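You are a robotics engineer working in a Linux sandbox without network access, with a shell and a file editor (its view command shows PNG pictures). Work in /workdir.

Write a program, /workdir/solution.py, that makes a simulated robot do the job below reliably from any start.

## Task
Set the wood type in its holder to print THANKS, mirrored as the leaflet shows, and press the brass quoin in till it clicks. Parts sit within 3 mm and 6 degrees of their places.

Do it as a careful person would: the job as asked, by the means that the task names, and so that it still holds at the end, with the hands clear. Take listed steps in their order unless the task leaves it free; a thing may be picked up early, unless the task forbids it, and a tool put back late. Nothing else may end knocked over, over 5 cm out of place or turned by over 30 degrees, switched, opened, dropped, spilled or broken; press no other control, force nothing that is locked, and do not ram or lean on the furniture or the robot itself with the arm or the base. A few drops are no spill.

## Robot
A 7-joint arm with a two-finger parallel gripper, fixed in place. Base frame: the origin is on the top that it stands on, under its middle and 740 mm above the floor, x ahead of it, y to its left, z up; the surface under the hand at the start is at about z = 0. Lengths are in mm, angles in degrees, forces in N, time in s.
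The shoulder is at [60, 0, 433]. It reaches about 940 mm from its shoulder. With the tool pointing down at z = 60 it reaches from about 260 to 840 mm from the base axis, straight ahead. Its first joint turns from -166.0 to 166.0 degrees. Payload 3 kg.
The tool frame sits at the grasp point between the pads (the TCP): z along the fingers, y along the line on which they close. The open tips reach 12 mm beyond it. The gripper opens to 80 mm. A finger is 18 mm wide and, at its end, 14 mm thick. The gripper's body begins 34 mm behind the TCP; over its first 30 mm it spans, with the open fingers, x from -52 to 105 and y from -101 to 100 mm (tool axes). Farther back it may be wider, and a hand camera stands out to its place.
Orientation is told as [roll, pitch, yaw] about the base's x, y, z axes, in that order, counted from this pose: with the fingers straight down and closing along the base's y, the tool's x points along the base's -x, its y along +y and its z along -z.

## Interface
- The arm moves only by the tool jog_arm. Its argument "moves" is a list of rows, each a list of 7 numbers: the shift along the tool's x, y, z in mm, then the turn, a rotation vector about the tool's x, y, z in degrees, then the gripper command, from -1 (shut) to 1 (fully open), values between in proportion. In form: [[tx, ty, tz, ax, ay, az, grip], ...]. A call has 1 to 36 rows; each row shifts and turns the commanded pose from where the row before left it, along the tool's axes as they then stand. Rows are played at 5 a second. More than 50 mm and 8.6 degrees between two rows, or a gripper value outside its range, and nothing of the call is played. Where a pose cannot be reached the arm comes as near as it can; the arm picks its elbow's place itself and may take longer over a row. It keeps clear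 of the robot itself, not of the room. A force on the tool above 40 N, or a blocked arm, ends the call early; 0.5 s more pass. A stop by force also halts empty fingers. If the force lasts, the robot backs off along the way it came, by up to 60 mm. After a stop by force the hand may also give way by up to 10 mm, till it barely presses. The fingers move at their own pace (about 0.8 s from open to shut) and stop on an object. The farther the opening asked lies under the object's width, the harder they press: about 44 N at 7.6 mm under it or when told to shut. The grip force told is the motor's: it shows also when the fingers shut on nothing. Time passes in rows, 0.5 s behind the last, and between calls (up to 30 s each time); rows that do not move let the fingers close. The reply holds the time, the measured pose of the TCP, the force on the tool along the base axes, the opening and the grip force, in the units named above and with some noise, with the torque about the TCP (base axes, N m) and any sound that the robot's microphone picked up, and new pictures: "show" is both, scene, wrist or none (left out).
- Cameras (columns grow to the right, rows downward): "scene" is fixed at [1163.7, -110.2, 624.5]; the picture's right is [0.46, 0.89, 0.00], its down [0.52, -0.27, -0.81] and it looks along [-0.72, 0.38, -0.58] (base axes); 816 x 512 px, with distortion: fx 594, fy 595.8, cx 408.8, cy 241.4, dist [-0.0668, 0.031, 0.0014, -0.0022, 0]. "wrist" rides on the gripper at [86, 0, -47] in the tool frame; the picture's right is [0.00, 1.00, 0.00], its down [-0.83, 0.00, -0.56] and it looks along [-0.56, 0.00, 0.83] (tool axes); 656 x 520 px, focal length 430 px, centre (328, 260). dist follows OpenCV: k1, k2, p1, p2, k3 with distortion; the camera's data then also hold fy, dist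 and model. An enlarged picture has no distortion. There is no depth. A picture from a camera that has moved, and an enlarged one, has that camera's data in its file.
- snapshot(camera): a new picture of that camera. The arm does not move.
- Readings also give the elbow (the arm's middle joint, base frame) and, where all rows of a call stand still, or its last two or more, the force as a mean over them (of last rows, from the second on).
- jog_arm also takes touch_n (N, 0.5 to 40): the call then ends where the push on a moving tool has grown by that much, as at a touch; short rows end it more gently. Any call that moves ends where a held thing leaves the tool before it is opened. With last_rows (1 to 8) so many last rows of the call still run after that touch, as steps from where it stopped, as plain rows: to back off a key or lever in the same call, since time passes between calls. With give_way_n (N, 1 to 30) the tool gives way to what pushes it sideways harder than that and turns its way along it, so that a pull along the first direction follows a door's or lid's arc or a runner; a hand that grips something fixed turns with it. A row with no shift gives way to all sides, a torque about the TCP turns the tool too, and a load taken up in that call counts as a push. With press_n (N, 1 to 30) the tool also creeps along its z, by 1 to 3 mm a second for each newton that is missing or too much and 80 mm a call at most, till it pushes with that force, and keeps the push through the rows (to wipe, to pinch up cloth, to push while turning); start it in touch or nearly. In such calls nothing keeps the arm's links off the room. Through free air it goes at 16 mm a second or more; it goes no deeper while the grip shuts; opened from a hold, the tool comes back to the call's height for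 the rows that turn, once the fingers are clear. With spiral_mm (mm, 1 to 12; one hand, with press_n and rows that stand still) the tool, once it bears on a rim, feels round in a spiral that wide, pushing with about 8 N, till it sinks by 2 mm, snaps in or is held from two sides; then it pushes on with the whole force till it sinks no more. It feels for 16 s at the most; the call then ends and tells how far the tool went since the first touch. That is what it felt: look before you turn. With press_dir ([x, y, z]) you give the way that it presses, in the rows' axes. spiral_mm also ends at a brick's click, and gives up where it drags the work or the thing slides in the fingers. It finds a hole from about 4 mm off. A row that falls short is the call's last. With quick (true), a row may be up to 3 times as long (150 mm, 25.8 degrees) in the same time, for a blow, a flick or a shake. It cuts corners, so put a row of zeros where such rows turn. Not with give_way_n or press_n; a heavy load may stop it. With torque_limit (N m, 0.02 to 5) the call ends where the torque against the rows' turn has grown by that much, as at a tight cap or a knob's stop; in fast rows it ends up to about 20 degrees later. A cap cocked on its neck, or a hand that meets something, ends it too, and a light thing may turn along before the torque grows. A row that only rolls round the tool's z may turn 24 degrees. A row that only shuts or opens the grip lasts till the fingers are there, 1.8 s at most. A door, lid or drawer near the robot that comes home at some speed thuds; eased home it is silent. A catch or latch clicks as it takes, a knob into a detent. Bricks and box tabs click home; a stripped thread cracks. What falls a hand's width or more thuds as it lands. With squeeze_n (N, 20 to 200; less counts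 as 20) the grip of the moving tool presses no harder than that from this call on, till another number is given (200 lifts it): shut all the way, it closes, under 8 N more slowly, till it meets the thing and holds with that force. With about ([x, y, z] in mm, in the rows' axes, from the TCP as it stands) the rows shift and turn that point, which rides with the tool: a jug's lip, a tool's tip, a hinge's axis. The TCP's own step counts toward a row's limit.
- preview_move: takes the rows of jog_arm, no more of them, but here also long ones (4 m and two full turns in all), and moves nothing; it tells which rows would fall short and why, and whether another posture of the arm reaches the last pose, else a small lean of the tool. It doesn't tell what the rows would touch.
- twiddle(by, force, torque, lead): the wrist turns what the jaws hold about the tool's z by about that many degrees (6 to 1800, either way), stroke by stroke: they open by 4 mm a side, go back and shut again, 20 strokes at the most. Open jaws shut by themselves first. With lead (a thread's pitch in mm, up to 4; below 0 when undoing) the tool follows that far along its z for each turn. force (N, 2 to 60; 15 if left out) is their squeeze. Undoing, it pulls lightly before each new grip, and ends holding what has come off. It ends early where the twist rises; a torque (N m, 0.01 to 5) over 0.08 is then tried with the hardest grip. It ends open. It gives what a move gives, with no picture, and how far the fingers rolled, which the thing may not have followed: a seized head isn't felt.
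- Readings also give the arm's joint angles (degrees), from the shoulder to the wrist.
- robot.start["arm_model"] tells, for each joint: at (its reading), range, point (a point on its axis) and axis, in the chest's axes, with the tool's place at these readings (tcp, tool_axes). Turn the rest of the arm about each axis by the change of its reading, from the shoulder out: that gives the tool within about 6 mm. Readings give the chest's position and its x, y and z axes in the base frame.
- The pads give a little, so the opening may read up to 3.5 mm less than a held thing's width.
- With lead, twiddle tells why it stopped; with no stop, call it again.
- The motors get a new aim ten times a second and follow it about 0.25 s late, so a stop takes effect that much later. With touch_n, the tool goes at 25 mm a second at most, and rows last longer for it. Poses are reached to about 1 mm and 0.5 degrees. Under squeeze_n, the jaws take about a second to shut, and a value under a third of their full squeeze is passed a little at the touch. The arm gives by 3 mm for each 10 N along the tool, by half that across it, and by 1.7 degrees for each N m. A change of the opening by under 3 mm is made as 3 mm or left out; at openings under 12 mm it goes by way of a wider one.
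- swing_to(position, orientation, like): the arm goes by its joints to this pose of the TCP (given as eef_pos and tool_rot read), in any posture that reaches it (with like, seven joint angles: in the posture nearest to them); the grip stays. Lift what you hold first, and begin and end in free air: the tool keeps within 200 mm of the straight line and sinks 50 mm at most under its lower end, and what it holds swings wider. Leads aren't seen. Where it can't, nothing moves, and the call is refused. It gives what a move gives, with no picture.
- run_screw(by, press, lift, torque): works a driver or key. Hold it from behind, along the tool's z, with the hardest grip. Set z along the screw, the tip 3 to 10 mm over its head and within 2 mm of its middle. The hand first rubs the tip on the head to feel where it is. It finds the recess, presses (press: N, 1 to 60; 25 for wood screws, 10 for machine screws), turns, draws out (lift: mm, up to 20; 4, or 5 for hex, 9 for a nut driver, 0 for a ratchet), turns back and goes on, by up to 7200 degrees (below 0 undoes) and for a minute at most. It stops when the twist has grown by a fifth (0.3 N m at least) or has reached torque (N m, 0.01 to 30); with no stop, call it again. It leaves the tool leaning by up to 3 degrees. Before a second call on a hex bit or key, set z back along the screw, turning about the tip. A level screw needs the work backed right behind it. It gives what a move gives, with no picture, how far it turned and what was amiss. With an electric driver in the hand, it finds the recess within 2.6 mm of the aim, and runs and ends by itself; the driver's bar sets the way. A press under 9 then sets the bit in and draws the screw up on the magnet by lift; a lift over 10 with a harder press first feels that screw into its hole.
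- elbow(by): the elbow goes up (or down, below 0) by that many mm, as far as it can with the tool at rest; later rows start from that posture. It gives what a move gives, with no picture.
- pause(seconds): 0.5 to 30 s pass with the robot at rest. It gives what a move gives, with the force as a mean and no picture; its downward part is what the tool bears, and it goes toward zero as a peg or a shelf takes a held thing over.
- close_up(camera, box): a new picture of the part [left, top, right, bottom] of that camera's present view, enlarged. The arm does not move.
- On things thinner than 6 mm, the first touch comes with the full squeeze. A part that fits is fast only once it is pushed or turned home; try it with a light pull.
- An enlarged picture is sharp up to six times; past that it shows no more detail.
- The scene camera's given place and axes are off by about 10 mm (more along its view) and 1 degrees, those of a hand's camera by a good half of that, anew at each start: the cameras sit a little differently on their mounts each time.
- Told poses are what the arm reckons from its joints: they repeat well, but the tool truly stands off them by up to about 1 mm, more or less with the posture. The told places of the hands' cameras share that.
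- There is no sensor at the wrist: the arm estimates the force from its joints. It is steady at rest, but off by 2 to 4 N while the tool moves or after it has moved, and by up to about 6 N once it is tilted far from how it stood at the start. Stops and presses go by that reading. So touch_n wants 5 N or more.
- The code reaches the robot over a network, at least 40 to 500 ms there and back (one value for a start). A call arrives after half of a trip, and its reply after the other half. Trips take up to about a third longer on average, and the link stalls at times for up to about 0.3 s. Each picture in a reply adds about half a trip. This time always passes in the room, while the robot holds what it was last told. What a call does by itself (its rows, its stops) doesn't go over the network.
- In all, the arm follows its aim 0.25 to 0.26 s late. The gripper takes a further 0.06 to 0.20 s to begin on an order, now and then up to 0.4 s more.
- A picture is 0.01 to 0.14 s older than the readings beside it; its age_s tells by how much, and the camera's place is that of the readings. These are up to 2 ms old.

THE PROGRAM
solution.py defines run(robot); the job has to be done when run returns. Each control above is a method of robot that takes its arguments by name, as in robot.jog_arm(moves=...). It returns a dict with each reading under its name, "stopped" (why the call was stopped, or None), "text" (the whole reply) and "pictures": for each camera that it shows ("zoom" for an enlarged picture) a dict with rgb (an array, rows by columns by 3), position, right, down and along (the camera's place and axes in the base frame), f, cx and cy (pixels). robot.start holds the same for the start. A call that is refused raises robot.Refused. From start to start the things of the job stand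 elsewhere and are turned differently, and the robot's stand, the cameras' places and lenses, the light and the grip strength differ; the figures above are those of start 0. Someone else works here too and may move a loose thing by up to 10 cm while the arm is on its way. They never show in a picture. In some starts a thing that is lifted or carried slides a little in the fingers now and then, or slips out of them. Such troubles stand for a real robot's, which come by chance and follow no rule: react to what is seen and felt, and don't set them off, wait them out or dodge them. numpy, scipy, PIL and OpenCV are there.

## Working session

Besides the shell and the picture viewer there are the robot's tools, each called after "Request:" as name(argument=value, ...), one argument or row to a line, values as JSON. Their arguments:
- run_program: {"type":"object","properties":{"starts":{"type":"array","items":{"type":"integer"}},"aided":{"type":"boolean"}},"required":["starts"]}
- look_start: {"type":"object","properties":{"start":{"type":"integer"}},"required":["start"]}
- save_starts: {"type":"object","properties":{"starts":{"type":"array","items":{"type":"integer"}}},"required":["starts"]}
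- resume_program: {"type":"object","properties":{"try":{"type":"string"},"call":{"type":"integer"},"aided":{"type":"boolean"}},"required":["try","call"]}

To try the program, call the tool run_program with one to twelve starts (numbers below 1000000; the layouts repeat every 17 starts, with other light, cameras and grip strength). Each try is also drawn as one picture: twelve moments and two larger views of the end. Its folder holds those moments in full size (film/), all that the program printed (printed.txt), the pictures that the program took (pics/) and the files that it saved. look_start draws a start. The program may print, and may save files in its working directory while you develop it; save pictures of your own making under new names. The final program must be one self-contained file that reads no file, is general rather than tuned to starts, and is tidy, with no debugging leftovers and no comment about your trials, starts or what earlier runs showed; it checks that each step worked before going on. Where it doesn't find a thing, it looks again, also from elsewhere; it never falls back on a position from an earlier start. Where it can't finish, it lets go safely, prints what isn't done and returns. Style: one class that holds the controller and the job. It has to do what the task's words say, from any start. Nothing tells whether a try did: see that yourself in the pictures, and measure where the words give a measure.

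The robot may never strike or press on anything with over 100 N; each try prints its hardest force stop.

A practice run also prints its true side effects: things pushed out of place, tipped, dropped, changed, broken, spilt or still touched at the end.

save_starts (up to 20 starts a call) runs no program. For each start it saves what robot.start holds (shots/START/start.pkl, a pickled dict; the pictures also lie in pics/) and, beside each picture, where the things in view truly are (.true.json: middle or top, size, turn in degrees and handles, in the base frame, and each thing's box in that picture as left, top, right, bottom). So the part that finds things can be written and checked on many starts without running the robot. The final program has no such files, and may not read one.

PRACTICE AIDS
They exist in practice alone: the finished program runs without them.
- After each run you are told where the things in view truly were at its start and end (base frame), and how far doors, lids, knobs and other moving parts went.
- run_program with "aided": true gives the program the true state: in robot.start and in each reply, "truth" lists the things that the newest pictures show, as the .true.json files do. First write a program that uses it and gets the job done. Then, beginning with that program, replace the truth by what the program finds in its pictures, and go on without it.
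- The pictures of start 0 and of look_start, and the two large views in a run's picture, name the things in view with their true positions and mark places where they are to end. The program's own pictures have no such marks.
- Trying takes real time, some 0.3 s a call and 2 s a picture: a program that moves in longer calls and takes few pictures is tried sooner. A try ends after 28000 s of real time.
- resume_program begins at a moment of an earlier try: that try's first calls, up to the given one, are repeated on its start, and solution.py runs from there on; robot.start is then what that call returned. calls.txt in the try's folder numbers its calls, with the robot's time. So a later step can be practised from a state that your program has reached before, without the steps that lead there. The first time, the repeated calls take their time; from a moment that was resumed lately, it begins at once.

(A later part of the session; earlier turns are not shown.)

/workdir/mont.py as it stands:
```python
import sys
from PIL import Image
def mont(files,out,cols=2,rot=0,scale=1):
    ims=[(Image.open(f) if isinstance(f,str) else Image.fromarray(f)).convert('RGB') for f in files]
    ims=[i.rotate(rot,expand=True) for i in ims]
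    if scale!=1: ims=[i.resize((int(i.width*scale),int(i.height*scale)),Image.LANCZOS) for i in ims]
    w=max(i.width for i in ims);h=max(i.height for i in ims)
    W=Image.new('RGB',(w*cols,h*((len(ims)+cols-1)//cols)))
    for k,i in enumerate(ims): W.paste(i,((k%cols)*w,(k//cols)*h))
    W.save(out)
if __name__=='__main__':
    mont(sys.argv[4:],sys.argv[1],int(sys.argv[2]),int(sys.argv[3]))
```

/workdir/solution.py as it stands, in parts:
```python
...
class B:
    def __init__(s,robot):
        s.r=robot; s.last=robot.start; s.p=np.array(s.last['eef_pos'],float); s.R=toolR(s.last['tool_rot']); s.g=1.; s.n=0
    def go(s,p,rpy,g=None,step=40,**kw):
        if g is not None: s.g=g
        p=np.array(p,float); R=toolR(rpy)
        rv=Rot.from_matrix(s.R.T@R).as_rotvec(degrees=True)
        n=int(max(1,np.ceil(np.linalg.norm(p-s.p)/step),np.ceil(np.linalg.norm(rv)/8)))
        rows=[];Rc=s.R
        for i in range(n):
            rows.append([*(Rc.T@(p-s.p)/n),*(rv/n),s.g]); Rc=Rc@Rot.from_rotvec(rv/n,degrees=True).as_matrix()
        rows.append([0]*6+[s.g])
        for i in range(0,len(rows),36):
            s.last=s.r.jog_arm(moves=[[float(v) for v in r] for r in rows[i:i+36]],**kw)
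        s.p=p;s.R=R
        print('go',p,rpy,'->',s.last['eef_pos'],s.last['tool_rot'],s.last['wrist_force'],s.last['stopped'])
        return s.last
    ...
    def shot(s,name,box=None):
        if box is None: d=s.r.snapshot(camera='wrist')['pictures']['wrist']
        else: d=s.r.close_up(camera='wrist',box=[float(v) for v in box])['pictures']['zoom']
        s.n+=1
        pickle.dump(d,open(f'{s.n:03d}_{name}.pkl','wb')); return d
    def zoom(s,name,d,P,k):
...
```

```bash
cd /workdir; python3 -c "
import pickle,json
for s in [5,22,9,26,14,31,1000]:
    d=pickle.load(open(f'shots/{s}/start.pkl','rb'))
    t=json.load(open(f'shots/{s}/pics/000_scene.true.json'))
    p=d['pictures']
    print(s,d['eef_pos'],p['scene']['position'], p['scene']['f'])
    print('   '+'; '.join(f\"{o['name'].replace('letter ','').replace(' block','').replace('wood type ','')} {[int(x) for x in o['centre']]} {int(o['yaw'])}\"+('' if 'box' in o else '*') for o in t['things'][:8]))
"
cat > ba.py <<'EOF'
import numpy as np, cv2, pickle, glob
from scipy.spatial.transform import Rotation as Rot
from scipy.optimize import least_squares
def camRt(d,m=np.zeros(6)):
    R=np.stack([d['right'],d['down'],d['along']],1); u,_,vt=np.linalg.svd(R); R=u@vt
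    return R@Rot.from_rotvec(m[3:],degrees=True).as_matrix(), d['position']+R@m[:3]
def proj(d,P,m=np.zeros(6)):
    R,t=camRt(d,m); q=(np.asarray(P)-t)@R
    return np.stack([d['cx']+d['f']*q[...,0]/q[...,2], d['cy']+d['f']*q[...,1]/q[...,2]],-1)
def load(run,i): return pickle.load(open(glob.glob(f'runs/{run}/{i:03d}_*.pkl')[0],'rb'))
EOF
python3 -c "
from ba import *
for i in [1,2,3]:
    d=load('003_start0',i); print({k:v for k,v in d.items() if k!='rgb'})
"
```

```text
5 [342.9, 436.8, 305.6] [555.5 953.  612.9] 667.3
   iron type holder [539, 244, 11] 51; t [691, 377, 18] -123; h [377, 138, 18] -123; a [757, 323, 18] -134; n [805, 379, 18] -124; k [445, 83, 18] -130; s [322, 60, 18] -128; brass quoin [374, 81, 17] -125
22 [464.8, 116.8, 341.8] [704.2 939.2 589.9] 667.3
   iron type holder [539, 244, 11] 51; t [691, 377, 18] -123; h [377, 138, 18] -123; a [757, 323, 18] -134; n [805, 379, 18] -124; k [445, 83, 18] -130; s [322, 60, 18] -128; brass quoin [374, 81, 17] -125
9 [154.8, 416.1, 291.3] [510.2 971.9 756.2] 667.3
   iron type holder [503, 341, 11] -66; t [604, 532, 18] -127; h [354, 248, 18] -141; a [666, 474, 18] -138; n [718, 526, 18] -128; k [402, 174, 18] -148; s [278, 190, 18] -146; brass quoin [334, 195, 17] -143
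26 [440.4, 345.4, 341.2] [539.3 890.8 824.6] 667.3
   iron type holder [503, 341, 11] -66; t [604, 532, 18] -127; h [354, 248, 18] -141; a [666, 474, 18] -138; n [718, 526, 18] -128; k [402, 174, 18] -148; s [278, 190, 18] -146; brass quoin [334, 195, 17] -143
14 [503.8, -50.4, 329.7] [574.9 808.9 822.4] 520.9
   iron type holder [515, 220, 11] -9; t [656, 422, 18] -104; h [331, 109, 18] -124; a [736, 393, 18] -115; n [762, 462, 18] -105; k [397, 53, 18] -131; s [274, 32, 18] -129; brass quoin [327, 53, 17] -126
31 [553.6, 82.0, 250.2] [661.8 824.7 789.4] 533.7
   iron type holder [515, 220, 11] -9; t [656, 422, 18] -104; h [331, 109, 18] -124; a [736, 393, 18] -115; n [762, 462, 18] -105; k [397, 53, 18] -131; s [274, 32, 18] -129; brass quoin [327, 53, 17] -126
1000 [468.8, 40.1, 315.7] [608.5 752.8 858.6] 488.9
   iron type holder [515, 220, 11] -9; t [656, 422, 18] -104; h [331, 109, 18] -124; a [736, 393, 18] -115; n [762, 462, 18] -105; k [397, 53, 18] -131; s [274, 32, 18] -129; brass quoin [327, 53, 17] -126
{'position': array([531.8, 274. , 205.2]), 'right': array([-3.0e-04,  1.0e+00,  1.4e-03]), 'down': array([ 1.e+00,  3.e-04, -9.e-04]), 'along': array([-9.0e-04,  1.4e-03, -1.0e+00]), 'f': 429.5, 'cx': 328.0, 'cy': 260.0, 'age_s': 0.033}
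{'position': array([531.8, 274. , 205.2]), 'right': array([-3.0e-04,  1.0e+00,  1.4e-03]), 'down': array([ 1.e+00,  3.e-04, -9.e-04]), 'along': array([-9.0e-04,  1.4e-03, -1.0e+00]), 'f': 1288.8, 'cx': 899.3, 'cy': 250.8, 'age_s': 0.016}
{'position': array([531.8, 274. , 205.1]), 'right': array([-3.0e-04,  1.0e+00,  1.4e-03]), 'down': array([ 1.e+00,  3.e-04, -1.e-03]), 'along': array([-0.001 ,  0.0014, -1.    ]), 'f': 1288.4, 'cx': -252.3, 'cy': 250.6, 'age_s': 0.022}
```

```bash
cd /workdir; cat >> ba.py <<'EOF'
def Rz(a): a=np.radians(a); return np.array([[np.cos(a),-np.sin(a),0],[np.sin(a),np.cos(a),0],[0,0,1]])
def search(img,uv,nrm,rng,sig=0.8):
    offs=np.arange(-rng-1,rng+1.01,0.5); tan=np.stack([-nrm[:,1],nrm[:,0]],1)
    acc=0
    for t in (-2,-1,0,1,2):
        pts=uv[:,None,:]+offs[None,:,None]*nrm[:,None,:]+t*tan[:,None,:]-0.5
        acc=acc+cv2.remap(img,pts[...,0].astype(np.float32),pts[...,1].astype(np.float32),cv2.INTER_LINEAR)
    acc/=5
    g=np.linalg.norm(acc[:,2:]-acc[:,:-2],axis=2); o=offs[1:-1]
    pk=(g[:,1:-1]>=g[:,2:])&(g[:,1:-1]>g[:,:-2])
    sc=np.where(pk,np.sqrt(g[:,1:-1])*np.exp(-0.5*(o[1:-1]/(rng*0.6))**2),0)
    k=sc.argmax(1)+1; i=np.arange(len(uv))
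    a,b,c=g[i,k-1],g[i,k],g[i,k+1]
    return o[k]+0.5*0.5*(a-c)/np.minimum(a-2*b+c,-1e-6), b*(sc.max(1)>0)
def hidden(P,C,boxes):
    D=C-P; hid=np.zeros(len(P),bool)
    for lo,hi in boxes:
        with np.errstate(all='ignore'):
            t0=(np.array(lo)-P)/D; t1=(np.array(hi)-P)/D
        a=np.minimum(t0,t1).max(1); b=np.maximum(t0,t1).min(1)
        hid|=(a<b)&(b>0.002)&(a<1)
    return hid
def prep(d):
    im=cv2.GaussianBlur(d['rgb'].astype(np.float32),(0,0),0.8)
    return np.log(im+25)*100
EOF
cat > fit_holder.py <<'EOF'
from ba import *
from mont import mont
G=dict(zb=9.,zr=21.,yo=29.7,yc=22.6,yi=21.3,zc=19.,x1=102.,xec=91.5,xe=90.,zec=19.,x0=-102.,xbc=-90.,xb=-89.,zbc=19,p0=-88.,p1=-74.,yp=19.,zbr=21.,ye=21.3)
def segs(g):
    g=type('g',(),g); S=[]
    for s in(-1,1):
        S+=[((g.x0,s*g.yo,g.zr),(g.x1,s*g.yo,g.zr)),((g.x0,s*g.yc,g.zr),(g.x1,s*g.yc,g.zr)),((g.xb,s*g.yi,g.zc),(g.xe,s*g.yi,g.zc)),((g.xb,s*g.yi,g.zb),(g.xe,s*g.yi,g.zb)),
        ((g.p0,s*g.yp,g.zb),(g.p1,s*g.yp,g.zb)),((g.x0,s*g.ye,g.zbr),(g.xbc,s*g.ye,g.zbr))]
    for x,z,y in[(g.x1,g.zr,g.yo),(g.xec,g.zr,g.yi),(g.xe,g.zec,g.yi),(g.xe,g.zb,g.yi),(g.x0,g.zbr,g.yi),(g.xbc,g.zbr,g.yi),(g.xb,g.zbc,g.yi),(g.xb,g.zb,g.yi),(g.p0,g.zb,g.yp),(g.p1,g.zb,g.yp)]: S.append(((x,-y,z),(x,y,z)))
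    return np.array(S)
def boxes(g):
    g=type('g',(),g);e=.15
    return [((g.x0+e,g.yi+e,0),(g.x1-e,g.yo-e,g.zc-e)),((g.x0+e,-g.yo+e,0),(g.x1-e,-g.yi-e,g.zc-e)),((g.x0+e,g.yc+e,0),(g.x1-e,g.yo-e,g.zr-e)),((g.x0+e,-g.yo+e,0),(g.x1-e,-g.yc-e,g.zr-e)),
    ((g.xe+e,-25,0),(g.x1-e,25,g.zec-e)),((g.xec+e,-21,0),(g.x1-e,21,g.zr-e)),((g.x0+e,-25,0),(g.xb-e,25,g.zbc-e)),((g.x0+e,-21,0),(g.xbc-e,21,g.zbr-e))]
def draw(d,S,pose,m,k=1):
    im=cv2.resize(d['rgb'],None,fx=k,fy=k,interpolation=cv2.INTER_CUBIC)
    for a in S:
        P=a[0]+np.linspace(0,1,60)[:,None]*(a[1]-a[0])
        C=(camRt(d,m)[1]-[pose[0],pose[1],0])@Rz(pose[2]); P=P[~hidden(P,C,boxes(G))]
        for u in proj(d,P@Rz(pose[2]).T+[pose[0],pose[1],0],m):
            cv2.circle(im,tuple(((u*k-.5)*16).astype(int)),12,(255,0,0),-1,cv2.LINE_AA,4)
    return im
if __name__=='__main__':
    V=[load('003_start0',i) for i in range(1,31)]
    mont([draw(V[i],segs(G),[533,275,-90],np.zeros(6)) for i in (1,2,7,8,10,11)],'/tmp/a.png',3,0,0.8)
EOF
python3 fit_holder.py
```

```text
(no output)
```

View /tmp/a.png

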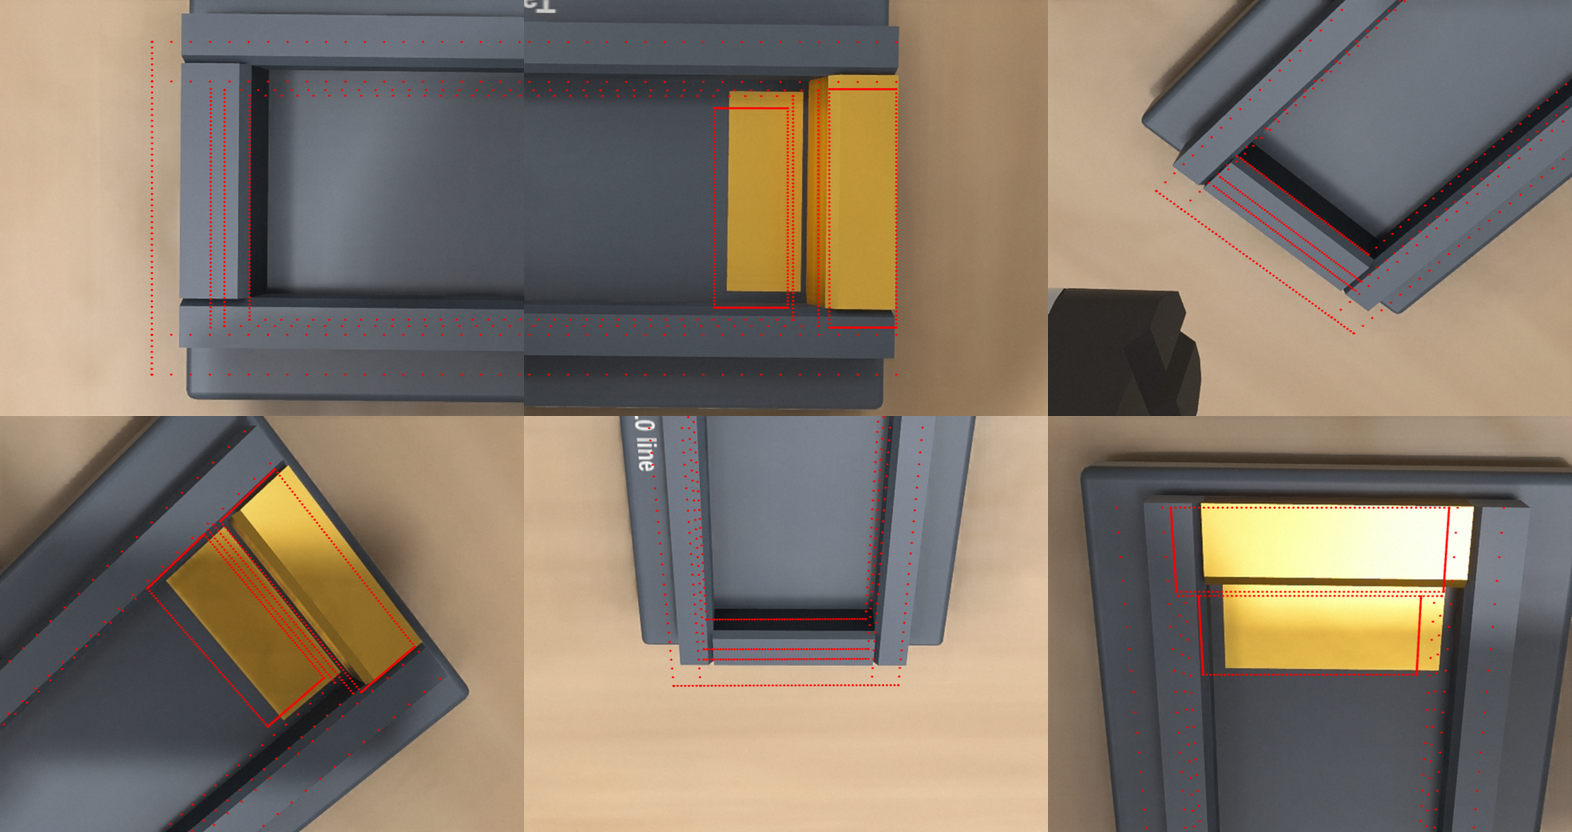

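```bash
cd /workdir; cat > fit_holder2.py <<'EOF'
from fit_holder import *
import fit_holder as F
V=[load('003_start0',i) for i in range(1,31)]
picks={(1,0):[('x1,-yo,zr',182,14),('x1,-yc,zr',182,55),('x1,yc,zr',180,305),('x1,yo,zr',179,347),('xec,-ye,zr',239,63),('xec,ye,zr',238,298),('xe,-yi,zb',269,69),('xe,yi,zb',267,291)],
(2,1):[('x0,-yo,zr',899,27),('x0,yo,zr',894,358),('x0,-ye,zbr',898,75),('x0,ye,zbr',895,310),('xbc,-ye,zbr',828,75),('xbc,ye,zbr',826,309),('p1,-yp,zb',729,91),('p1,yp,zb',727,291),('p0,-yp,zb',803,92),('p0,yp,zb',801,291)],
(7,2):[('x1,-yo,zr',1173,165),('x1,yo,zr',1368,310),('xe,yi,zb',1378,236)],
(8,3):[('p1,-yp,zb',166,580),('p1,yp,zb',284,718),('x0,-ye,zbr',288,465),('x0,ye,zbr',422,643)],
(10,4):[('x1,-yo,zr',681,664),('x1,yo,zr',906,665),('xe,-yi,zb',714,609),('xe,yi,zb',873,609)],
(11,5):[('x0,-ye,zbr',1201,503),('x0,ye,zbr',1474,507),('p1,-yp,zb',1226,667),('p1,yp,zb',1439,670)]}
K=list(G); g0=np.array([G[k] for k in K])
def un(x): return dict(zip(K,x[9:])),x[:3],x[3:9]
def res(x):
    g,pose,m=un(x); r=[]
    for (v,t),L in picks.items():
        for e,u,w in L:
            P=np.array(eval(e,{},g))@Rz(pose[2]).T+[pose[0],pose[1],0]
            r+=list(proj(V[v],P,m)-np.array([u-524*(t%3),w-416*(t//3)])/.8)
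    return np.r_[r,(x[9:]-g0)*.02,(g['zr']-21)*10,(g['x0']+g['x1'])*10,m*.05]
s=least_squares(res,np.r_[533,275,-90,np.zeros(6),g0]); x=s.x
g,pose,m=un(x); print(pose,m.round(2),{k:round(float(v),2) for k,v in g.items()},np.std(s.fun))
g['xb']=g['xbc']+2;x[9:]=[g[k] for k in K]; g0=x[9:].copy()
I=[prep(d) for d in V]
nv=len(V)//3
x=np.r_[x,np.zeros(6*nv)]; N=9+len(K)
def mm(x,v): return x[3:9]+x[N+6*(v//3):N+6*(v//3)+6]
for rng in (8,5,4,3):
    g,pose,m=un(x[:N]); S=segs(g); C=[]
    for v,d in enumerate(V):
        if v%3==0: continue
        m=mm(x,v)
        si=np.repeat(np.arange(len(S)),24); t=np.tile(np.linspace(.06,.94,24),len(S))
        P=S[si,0]+t[:,None]*(S[si,1]-S[si,0]); D=S[si,1]-S[si,0]; D/=np.linalg.norm(D,axis=1)[:,None]
        Cc=(camRt(d,m)[1]-[pose[0],pose[1],0])@Rz(pose[2]); W=lambda P:P@Rz(pose[2]).T+[pose[0],pose[1],0]
        uv=proj(d,W(P),m); tn=proj(d,W(P+D*.1),m)-uv; tn/=np.linalg.norm(tn,axis=1)[:,None]; n=np.stack([-tn[:,1],tn[:,0]],1)
        ok=~hidden(P,Cc,boxes(g))&(uv>8).all(1)&(uv<[648,512]).all(1)
        if not ok.any(): continue
        o,st=search(I[v],uv[ok],n[ok],rng); k=st>1.5
        C.append((v,si[ok][k],t[ok][k],(uv[ok]+o[:,None]*n[ok])[k],n[ok][k]))
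    def res2(x):
        g,pose,m=un(x[:N]); S=segs(g); r=[]
        for v,si,t,uv,n in C:
            P=S[si,0]+t[:,None]*(S[si,1]-S[si,0])
            r.append(((proj(V[v],P@Rz(pose[2]).T+[pose[0],pose[1],0],mm(x,v))-uv)*n).sum(1))
        return np.r_[np.concatenate(r),(x[9:N]-g0)*.05,(g['zr']-21)*10,(g['x0']+g['x1'])*10,(x[N:].reshape(-1,6)*[1,1,1,8,8,8]).ravel()*1.5]
    s=least_squares(res2,x,loss='soft_l1',f_scale=.5,max_nfev=15); x=s.x
    g,pose,m=un(x[:N]); print(rng,pose.round(2),m.round(2),{k:round(float(v),2) for k,v in g.items()},np.median(abs(s.fun)))
print(x[N:].reshape(-1,6).round(2))
F.G.update(g)
mont([draw(V[i],segs(g),pose,mm(x,i)) for i in (1,2,25,26,16,17)],'/tmp/a.png',3,0,0.8)
EOF
python3 fit_holder2.py
```

```text
[532.7031584  274.27308836 -89.71836069] [-4.63  2.32 -3.72 -0.43  0.32 -0.92] {'zb': 12.03, 'zr': 21.05, 'yo': 30.22, 'yc': 22.69, 'yi': 21.15, 'zc': 19.0, 'x1': 101.41, 'xec': 90.98, 'xe': 89.47, 'zec': 19.0, 'x0': -101.41, 'xbc': -88.59, 'xb': -89.0, 'zbc': 19.0, 'p0': -88.35, 'p1': -74.22, 'yp': 19.05, 'zbr': 21.19, 'ye': 21.39} 0.7215098584796223
8 [532.68 274.38 -90.45] [-4.16  2.43 -3.8  -0.35  0.2  -0.14] {'zb': 12.04, 'zr': 21.0, 'yo': 30.41, 'yc': 22.79, 'yi': 21.31, 'zc': 19.26, 'x1': 101.57, 'xec': 90.96, 'xe': 89.55, 'zec': 19.26, 'x0': -101.57, 'xbc': -88.5, 'xb': -86.7, 'zbc': 18.4, 'p0': -81.6, 'p1': -74.12, 'yp': 19.17, 'zbr': 20.94, 'ye': 21.48} 0.17051578497147052
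5 [532.66 274.44 -90.47] [-4.17  2.36 -3.51 -0.36  0.21 -0.13] {'zb': 12.09, 'zr': 21.0, 'yo': 30.37, 'yc': 22.76, 'yi': 21.27, 'zc': 19.37, 'x1': 101.42, 'xec': 90.87, 'xe': 89.42, 'zec': 19.3, 'x0': -101.42, 'xbc': -88.33, 'xb': -86.6, 'zbc': 18.27, 'p0': -81.46, 'p1': -74.0, 'yp': 19.14, 'zbr': 20.94, 'ye': 21.46} 0.1513139246012805
4 [532.67 274.43 -90.47] [-4.14  2.31 -3.4  -0.37  0.2  -0.12] {'zb': 12.11, 'zr': 21.0, 'yo': 30.36, 'yc': 22.75, 'yi': 21.26, 'zc': 19.41, 'x1': 101.37, 'xec': 90.83, 'xe': 89.38, 'zec': 19.3, 'x0': -101.37, 'xbc': -88.3, 'xb': -86.52, 'zbc': 18.18, 'p0': -81.43, 'p1': -73.96, 'yp': 19.13, 'zbr': 20.92, 'ye': 21.45} 0.14488669169902108
3 [532.67 274.43 -90.46] [-4.15  2.31 -3.37 -0.37  0.2  -0.13] {'zb': 12.11, 'zr': 21.0, 'yo': 30.35, 'yc': 22.75, 'yi': 21.26, 'zc': 19.4, 'x1': 101.36, 'xec': 90.82, 'xe': 89.37, 'zec': 19.31, 'x0': -101.36, 'xbc': -88.3, 'xb': -86.49, 'zbc': 18.09, 'p0': -81.42, 'p1': -73.95, 'yp': 19.13, 'zbr': 20.92, 'ye': 21.45} 0.14279957128086626
[[-0.01  0.03  0.   -0.01  0.01 -0.01]
 [-0.2   0.04 -0.16  0.01 -0.   -0.02]
 [-0.07 -0.29 -0.08 -0.03 -0.06 -0.02]
 [-0.13 -0.01 -0.06  0.    0.01  0.02]
 [ 0.18  0.31 -0.05  0.01  0.03  0.  ]
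 [ 0.23 -0.03  0.13  0.    0.01  0.01]
 [ 0.44 -0.23 -0.04 -0.03 -0.06  0.  ]
 [-0.31 -0.09 -0.17 -0.01  0.01  0.01]
 [ 0.06  1.44  0.6   0.28 -0.    0.01]
 [-0.08 -0.09  0.1  -0.01  0.01 -0.01]]
```

View /tmp/a.png

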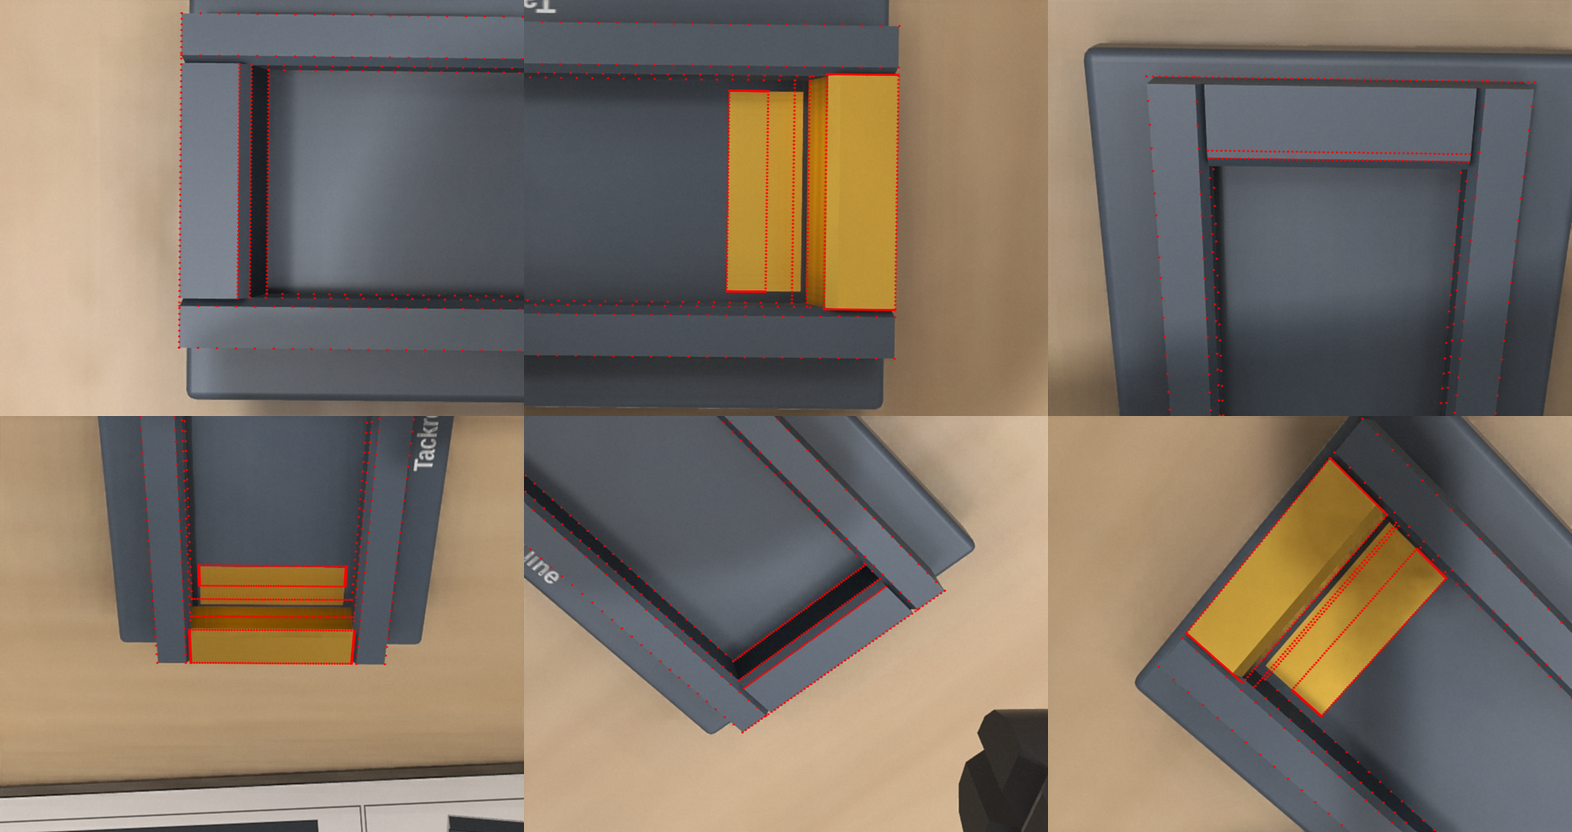

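```bash
cd /workdir; python3 - <<'EOF'
s=open('fit_holder2.py').read()
s=s.replace("g['xb']=g['xbc']+2;","g.update(xb=-89.4,xbc=-90.9,zbc=19.4,zec=19.4,zc=19.4,p0=-88.3);").replace("(8,5,4,3)","(5,4,3,3)").replace("('xbc,-ye,zbr',828,75),('xbc,ye,zbr',826,309),","")
open('fit_holder2.py','w').write(s)
EOF
python3 fit_holder2.py | tail -11; python3 -c "
from ba import *
from mont import mont
mont([load('003_start0',i)['rgb'] for i in (27,9)]+['runs/002_start0/pics/003_zoom.png'],'/tmp/b.png',3,0,1)
from PIL import Image
Image.open('runs/002_start0/pics/001_zoom.png')
"
```

```text
3 [532.69 274.42 -90.45] [-4.08  2.37 -3.2  -0.36  0.19 -0.14] {'zb': 12.12, 'zr': 21.0, 'yo': 30.33, 'yc': 22.73, 'yi': 21.24, 'zc': 19.41, 'x1': 101.27, 'xec': 90.73, 'xe': 89.28, 'zec': 19.31, 'x0': -101.27, 'xbc': -90.66, 'xb': -89.15, 'zbc': 19.43, 'p0': -88.14, 'p1': -73.9, 'yp': 19.12, 'zbr': 20.98, 'ye': 21.43} 0.12224622884383222
[[-0.07 -0.05 -0.03 -0.04  0.03 -0.01]
 [-0.22  0.   -0.09  0.   -0.   -0.01]
 [-0.25 -0.16 -0.07 -0.01 -0.02 -0.01]
 [-0.16 -0.03 -0.04 -0.    0.02  0.02]
 [ 0.21  0.24 -0.1   0.    0.02  0.01]
 [ 0.27  0.02  0.11  0.02  0.01  0.01]
 [ 0.65 -0.56  0.02 -0.08 -0.09  0.  ]
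 [-0.31 -0.16 -0.1  -0.02  0.    0.  ]
 [ 0.05  1.6   0.69  0.34 -0.01 -0.  ]
 [ 0.09  0.11 -0.02  0.03 -0.01 -0.01]]
```

View /tmp/a.png

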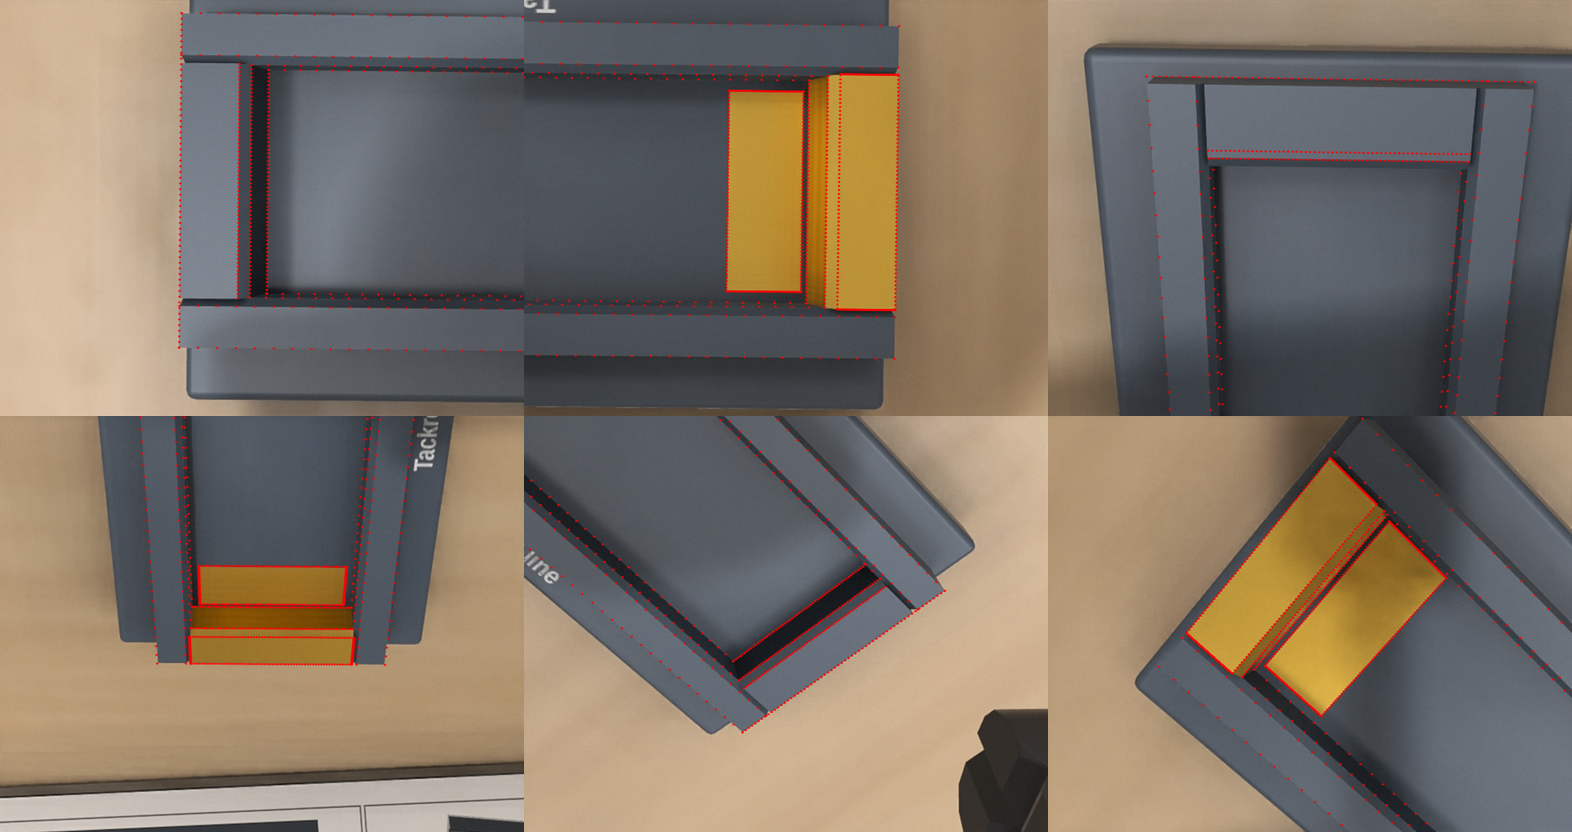

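```bash
cd /workdir; cat > lib_head.py <<'EOF'
import numpy as np, cv2, pickle
from scipy.spatial.transform import Rotation as Rot
R0=np.diag([-1.,1.,-1.])
def toolR(rpy): return Rot.from_euler('xyz',rpy,degrees=True).as_matrix()@R0
class B:
    def __init__(s,robot):
        s.r=robot; s.last=robot.start; s.g=1.; s.n=0; s.yaw=0.
        s.T={t['name'].replace('letter ','').replace(' block','').split()[-1]:t for t in robot.start.get('truth',[])}
    def rows(s,p,rpy,step=40):
        p0=np.array(s.last['eef_pos']); r0=np.array(s.last['tool_rot'],float); r0[2]+=360*round((s.yaw-r0[2])/360)
        p=np.array(p,float); rpy=np.array(rpy,float)
        n=int(max(1,np.ceil(np.linalg.norm(p-p0)/step),np.ceil(np.linalg.norm(rpy-r0)/7.5)))
        rows=[]
        for i in range(n):
            Ra=toolR(r0+(rpy-r0)*i/n);Rb=toolR(r0+(rpy-r0)*(i+1)/n)
            rows.append([*(Ra.T@(p-p0)/n),*Rot.from_matrix(Ra.T@Rb).as_rotvec(degrees=True),s.g])
        return [[float(v) for v in r] for r in rows+[[0]*6+[s.g]]]
    def go(s,p,rpy,g=None,step=40,**kw):
        if g is not None: s.g=g
        rows=s.rows(p,rpy,step)
        for i in range(0,len(rows),36):
            s.last=s.r.jog_arm(moves=rows[i:i+36],**kw)
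        s.yaw=rpy[2]
        print('go',np.round(p,1),np.round(rpy,1),'->',s.last['eef_pos'],s.last['tool_rot'],s.last['wrist_force'],s.last['stopped'],s.last['joint angles'])
        return s.last
    def look(s,target,dist,yaw,pitch,roll=0):
        R=toolR([roll,pitch,yaw]); along=R@np.array([-.5621,0,.8271])
        cam=np.array(target)-along*dist
        s.go(cam-R@np.array([85.9,0,-47.7]),[roll,pitch,yaw]); s.last=s.r.pause(seconds=0.5)
    def shot(s,name,box=None,cam='wrist'):
        if box is None: d=s.r.snapshot(camera=cam)['pictures'][cam]
        else: d=s.r.close_up(camera=cam,box=[float(v) for v in box])['pictures']['zoom']
        s.n+=1
        d=dict(d); d['state']={k:v for k,v in s.last.items() if k not in('pictures',)}
        pickle.dump(d,open(f'{s.n:03d}_{name}.pkl','wb')); return d
    def zoom(s,name,d,P,k):
        v=np.array(P)-d['position']; u=d['cx']+d['f']*(v@d['right'])/(v@d['along']); w=d['cy']+d['f']*(v@d['down'])/(v@d['along'])
        hw,hh=328/k,260/k
        u=np.clip(u,hw,656-hw);w=np.clip(w,hh,520-hh)
        return s.shot(name,[u-hw,w-hh,u+hw,w+hh])
EOF
cat lib_head.py > solution.py; cat >> solution.py <<'EOF'
def run(robot):
    b=B(robot); T=b.T
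    H=np.array(T['holder']['centre']); az=np.degrees(np.arctan2(H[1],H[0]-60))
    b.go(np.array(b.last['eef_pos'])*[1,1,0]+[0,0,400],[0,0,0])
    b.look(H,560,az,25); b.shot('survey'); b.shot('scene',cam='scene')
    for yaw,pitch,dist in [(0,34,230),(-80,10,260),(0,0,240),(90,10,260)]:
        b.look(H,dist,az+yaw,pitch); b.shot('holder')
    first=H[1]<0
    P=dict(t=[387,-71,29],a=[420,7,29],n=[352,38,29],e=[319,-41,29]) if first else dict(h=[377,138,29],k=[445,83,29],s=[322,60,29],q=[374,81,27],y=[392,8,29])
    for name,p in P.items():
        b.look(p,170,0,34); d=b.shot(name); b.zoom(name+'z',d,p,3)
        b.look(p,190,-60,0); d=b.shot(name); b.zoom(name+'o',d,p,3)
    if not first:
        for yaw in (-38,52):
            b.look(P['q'],190,yaw,-12); d=b.shot('qs'); b.zoom('qsz',d,[374,81,17],4)
    b.go([450,0,250],[0,0,0])
    for g in (1,0.5,0.05,-1):
        b.last=robot.jog_arm(moves=[[0,0,0,0,0,0,g]]*3); b.shot('fing'); b.shot('fingz',[328,300,606,520])
    if not first:
        for p,rpy in [([805,379,29],[0,0,56]),([797,375,29],[0,-20,40]),([805,379,29],[0,33,205]),([250,0,29],[0,0,0]),([250,0,29],[0,0,180]),([450,0,100],[0,0,-130])]:
            d=robot.preview_move(moves=b.rows(p,rpy,100)); print(p,rpy,{k:v for k,v in d.items() if k!='truth'})
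EOF
```

```text
(no output)
```

Request:
run_program(
  starts=[2,5],
  aided=true,
)

```text
start 2: the program ran to its end; ended at 67 s after 62 calls; force stops 0; side effects: none; picture: runs/005_start2/film.png
truly, at the start (base frame, mm): iron type holder middle [501.0, -200.0, 11.0], turned 28.0 degrees; letter t block middle [387.0, -71.0, 18.0], turned -17.0 degrees; letter h block middle [606.0, -322.0, 18.0], turned -46.0 degrees; letter a block middle [420.0, 7.0, 18.0], turned -28.0 degrees; letter n block middle [352.0, 38.0, 18.0], turned -18.0 degrees; letter k block middle [674.0, -268.0, 18.0], turned -53.0 degrees; letter s block middle [670.0, -393.0, 18.0], turned -51.0 degrees; brass quoin middle [660.0, -338.0, 17.0], turned -48.0 degrees; letter e block middle [319.0, -41.0, 18.0], turned -25.0 degrees; wood type tray middle [371.0, -18.0, 8.0], turned -22.0 degrees; quoin tray middle [669.0, -330.0, 8.0], turned -48.0 degrees; letter y block middle [730.0, -328.0, 18.0], turned -45.0 degrees
truly, at the end (base frame, mm): iron type holder middle [501.0, -200.0, 11.0], turned 28.0 degrees; letter t block middle [387.0, -71.0, 18.0], turned -17.0 degrees; letter h block middle [606.0, -322.0, 18.0], turned -46.0 degrees; letter a block middle [420.0, 7.0, 18.0], turned -28.0 degrees; letter n block middle [352.0, 38.0, 18.0], turned -18.0 degrees; letter k block middle [674.0, -268.0, 18.0], turned -53.0 degrees; letter s block middle [670.0, -393.0, 18.0], turned -51.0 degrees; brass quoin middle [660.0, -338.0, 17.0], turned -48.0 degrees; wood type tray middle [371.0, -18.0, 8.0], turned -22.0 degrees; wood type leaflet middle [651.0, 57.0, 133.0], turned -44.0 degrees; letter e block middle [319.0, -41.0, 18.0], turned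 -25.0 degrees
go [ 407.1 -263.6  400. ] [0 0 0] -> [406.6, -263.6, 400.0] [0.0, 0.0, 0.0] [-0.6, -0.8, 0.6] None [-34.6, -17.2, -2.6, 142.1, -0.9, 55.1, -36.5]
go [ 472.  -186.8  484.3] [  0.   25.  -24.4] -> [472.1, -187.1, 484.7] [-0.2, 24.9, -24.3] [-2.0, 1.4, 0.9] None [-31.6, -2.3, 7.2, 110.7, 0.0, 96.6, -0.2]
go [ 540.8 -218.1  153.4] [  0.   34.  -24.4] -> [541.8, -217.3, 153.0] [0.2, 34.0, -24.4] [-1.5, 1.3, 0.2] None [-30.0, 40.3, 6.3, 101.2, -3.8, 72.8, 2.7]
go [ 508.5 -170.7  186.3] [   0.    10.  -104.4] -> [507.9, -171.0, 186.5] [0.1, 10.1, -104.4] [-0.3, -0.8, 1.4] None [-21.8, 16.3, 0.2, 139.4, 22.3, 27.3, 62.6]
go [ 456.4 -179.8  161.8] [  0.    0.  -24.4] -> [457.1, -179.2, 161.4] [-0.3, 0.3, -24.3] [0.4, 1.1, 1.8] None [-30.4, 15.6, 5.1, 148.5, -6.1, 16.4, 4.7]
go [ 488.5 -227.6  186.3] [ 0.  10.  65.6] -> [487.8, -227.7, 186.6] [-0.1, 9.7, 65.6] [-0.9, 1.2, 0.8] None [-39.7, 17.0, 11.3, 139.0, -30.0, 26.5, -67.3]
go [430.9 -71.  111.4] [ 0 34  0] -> [430.7, -71.2, 111.3] [-0.2, 34.3, 0.1] [-0.8, -0.7, 0.3] None [-20.8, 29.0, 10.8, 133.4, -13.7, 53.0, 1.8]
go [376.6 -52.9 138.4] [  0   0 -60] -> [375.8, -52.8, 138.3] [0.2, -0.4, -60.2] [0.3, 0.5, 0.5] None [-6.1, 11.2, -1.1, 167.8, 7.9, 0.6, 45.2]
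go [463.9   7.  111.4] [ 0 34  0] -> [464.1, 6.6, 110.8] [0.1, 33.9, 0.0] [-2.1, 0.0, 1.1] None [-17.0, 32.4, 16.5, 128.1, -10.7, 55.4, 8.6]
go [409.6  25.1 138.4] [  0   0 -60] -> [409.7, 25.7, 138.3] [0.0, 0.2, -60.0] [1.1, -0.5, 0.2] None [4.2, 13.0, 0.3, 162.7, 1.9, 4.4, 62.6]
go [395.9  38.  111.4] [ 0 34  0] -> [396.0, 37.3, 112.2] [-0.2, 34.2, -0.3] [0.3, 1.5, 1.8] None [-18.2, 26.7, 20.6, 140.9, -9.7, 48.7, 12.2]
go [341.6  56.1 138.4] [  0   0 -60] -> [341.5, 55.9, 138.2] [0.0, 0.1, -59.7] [0.1, 1.2, 2.0] None [12.5, 9.1, 3.7, 172.7, 16.9, -1.8, 58.9]
go [362.9 -41.  111.4] [ 0 34  0] -> [362.6, -40.8, 110.7] [0.2, 34.0, 0.0] [-2.4, 0.6, 0.5] None [-26.1, 23.5, 17.0, 146.8, -15.7, 45.8, 6.2]
go [308.6 -22.9 138.4] [  0   0 -60] -> [309.1, -22.6, 138.7] [-0.2, 0.1, -60.1] [1.6, -0.2, 2.2] None [-11.5, 9.5, 22.8, 173.6, 59.4, -4.2, 11.9]
go [450   0 250] [0 0 0] -> [449.7, 0.0, 250.9] [-0.4, -0.4, -0.1] [-1.5, 0.5, 0.5] None [115.2, 16.2, -109.7, 157.0, 29.2, 31.7, -20.4]

start 5: the program ran to its end; ended at 83 s after 84 calls; force stops 0; side effects: none; picture: runs/005_start5/film.png
truly, at the start (base frame, mm): iron type holder middle [539.0, 244.0, 11.0], turned 51.0 degrees; letter t block middle [691.0, 377.0, 18.0], turned -123.0 degrees; letter h block middle [377.0, 138.0, 18.0], turned -123.0 degrees; letter a block middle [757.0, 323.0, 18.0], turned -134.0 degrees; letter n block middle [805.0, 379.0, 18.0], turned -124.0 degrees; letter k block middle [445.0, 83.0, 18.0], turned -130.0 degrees; letter s block middle [322.0, 60.0, 18.0], turned -128.0 degrees; brass quoin middle [374.0, 81.0, 17.0], turned -125.0 degrees
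truly, at the end (base frame, mm): iron type holder middle [539.0, 244.0, 11.0], turned 51.0 degrees; letter t block middle [691.0, 377.0, 18.0], turned -123.0 degrees; letter h block middle [377.0, 138.0, 18.0], turned -123.0 degrees; letter a block middle [757.0, 323.0, 18.0], turned -134.0 degrees; letter n block middle [805.0, 379.0, 18.0], turned -124.0 degrees; letter k block middle [445.0, 83.0, 18.0], turned -130.0 degrees; letter s block middle [322.0, 60.0, 18.0], turned -128.0 degrees; brass quoin middle [374.0, 81.0, 17.0], turned -125.0 degrees; letter y block middle [398.0, 15.0, 18.0], turned -122.0 degrees; quoin tray middle [384.0, 75.0, 8.0], turned -125.0 degrees; wood type leaflet middle [715.0, 19.0, 133.0], turned -136.0 degrees; roller handle middle [197.0, -142.0, 25.0], turned -135.0 degrees
.6] [0.2, -0.2, -59.9] [-0.5, -1.1, -0.3] None [36.9, 10.4, -0.8, 169.4, 72.4, -0.1, 23.5]
go [417.9  81.  109.4] [ 0 34  0] -> [418.1, 80.7, 109.1] [-0.5, 34.1, -0.2] [-0.6, -1.2, 0.8] None [29.1, 29.2, -16.7, 135.2, 18.2, 52.3, -3.8]
go [363.6  99.1 136.4] [  0   0 -60] -> [363.8, 99.0, 137.2] [0.3, 0.3, -59.9] [-0.7, 0.0, 0.2] None [44.2, 13.2, -13.7, 164.1, 49.8, 4.4, 41.1]
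go [435.9   8.  111.4] [ 0 34  0] -> [435.4, 7.3, 110.3] [-0.1, 34.4, -0.4] [-0.7, -0.2, 0.7] None [23.8, 30.7, -20.9, 133.3, 14.9, 53.6, -9.9]
go [381.6  26.1 138.4] [  0   0 -60] -> [381.7, 26.0, 139.1] [0.0, -0.2, -59.9] [-0.7, -0.2, 0.3] None [35.1, 13.1, -18.1, 163.9, 47.8, 5.3, 29.7]
go [340.  107.6 129.7] [  0 -12 -38] -> [339.2, 107.5, 129.9] [0.2, -11.9, -38.0] [-0.5, -0.8, -0.4] None [45.5, 18.2, -2.9, 168.4, 51.4, -13.8, 29.9]
go [347.4  47.  129.7] [  0 -12  52] -> [347.1, 46.5, 129.2] [-0.1, -12.0, 52.2] [-0.1, 0.6, 0.1] None [-41.1, 22.9, 47.1, 174.1, 22.9, -19.6, -72.0]
go [450   0 250] [0 0 0] -> [449.9, 1.2, 251.0] [-0.4, 0.0, -0.1] [-0.7, -0.9, -0.8] None [-29.5, -7.4, 31.3, 157.9, 7.2, 28.7, -4.7]
[805, 379, 29] [0, 0, 56] {'stopped': None, 'text': 'would fall short: row 8, 9 (row 8: the arm is stretched; short by 58.0 mm and 6.0 degrees; no clear posture reaches the last pose from here)', 'would fall short': 'row 8, 9 (row 8: the arm is stretched; short by 58.0 mm and 6.0 degrees; no clear posture reaches the last pose from here)', 'pictures': {}}
[797, 375, 29] [0, -20, 40] {'stopped': None, 'text': 'every row is in reach', 'every row is in reach': '', 'pictures': {}}
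[805, 379, 29] [0, 33, 205] {'stopped': None, 'text': 'every row is in reach', 'every row is in reach': '', 'pictures': {}}
[250, 0, 29] [0, 0, 0] {'stopped': None, 'text': "would fall short: row 3, 4 (row 3: the arm would meet the robot's body; short by 8.0 mm and 0.0 degrees; no clear posture reaches the last pose from here; it does with the tool turned by [-11.0, 11.0, 0.0] degrees about the base axes)", 'would fall short': "row 3, 4 (row 3: the arm would meet the robot's body; short by 8.0 mm and 0.0 degrees; no clear posture reaches the last pose from here; it does with the tool turned by [-11.0, 11.0, 0.0] degrees about the base axes)", 'pictures': {}}
[250, 0, 29] [0, 0, 180] {'stopped': None, 'text': 'every row is in reach', 'every row is in reach': '', 'pictures': {}}
[450, 0, 100] [0, 0, -130] {'stopped': None, 'text': 'every row is in reach', 'every row is in reach': '', 'pictures': {}}
```

```bash
cd /workdir; python3 -c "
import glob
from ba import *
from mont import mont
for r in ('005_start2','005_start5'): print([f.split('/')[-1][:-4] for f in sorted(glob.glob(f'runs/{r}/0*.pkl'))])
A=lambda i: load('005_start2',i)['rgb']; B=lambda i: load('005_start5',i)['rgb']
mont([A(8),A(12),A(16),A(20),B(8),B(12),B(16),B(24),B(20),B(28),B(30),B(18)],'/tmp/a.png',4,0,0.6)
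mont([A(1),B(1),A(24),A(26),A(28),A(30)],'/tmp/b.png',3,0,0.8)
"
```

```text
['001_survey', '002_scene', '003_holder', '004_holder', '005_holder', '006_holder', '007_t', '008_tz', '009_t', '010_to', '011_a', '012_az', '013_a', '014_ao', '015_n', '016_nz', '017_n', '018_no', '019_e', '020_ez', '021_e', '022_eo', '023_fing', '024_fingz', '025_fing', '026_fingz', '027_fing', '028_fingz', '029_fing', '030_fingz']
['001_survey', '002_scene', '003_holder', '004_holder', '005_holder', '006_holder', '007_h', '008_hz', '009_h', '010_ho', '011_k', '012_kz', '013_k', '014_ko', '015_s', '016_sz', '017_s', '018_so', '019_q', '020_qz', '021_q', '022_qo', '023_y', '024_yz', '025_y', '026_yo', '027_qs', '028_qsz', '029_qs', '030_qsz', '031_fing', '032_fingz', '033_fing', '034_fingz', '035_fing', '036_fingz', '037_fing', '038_fingz']
```

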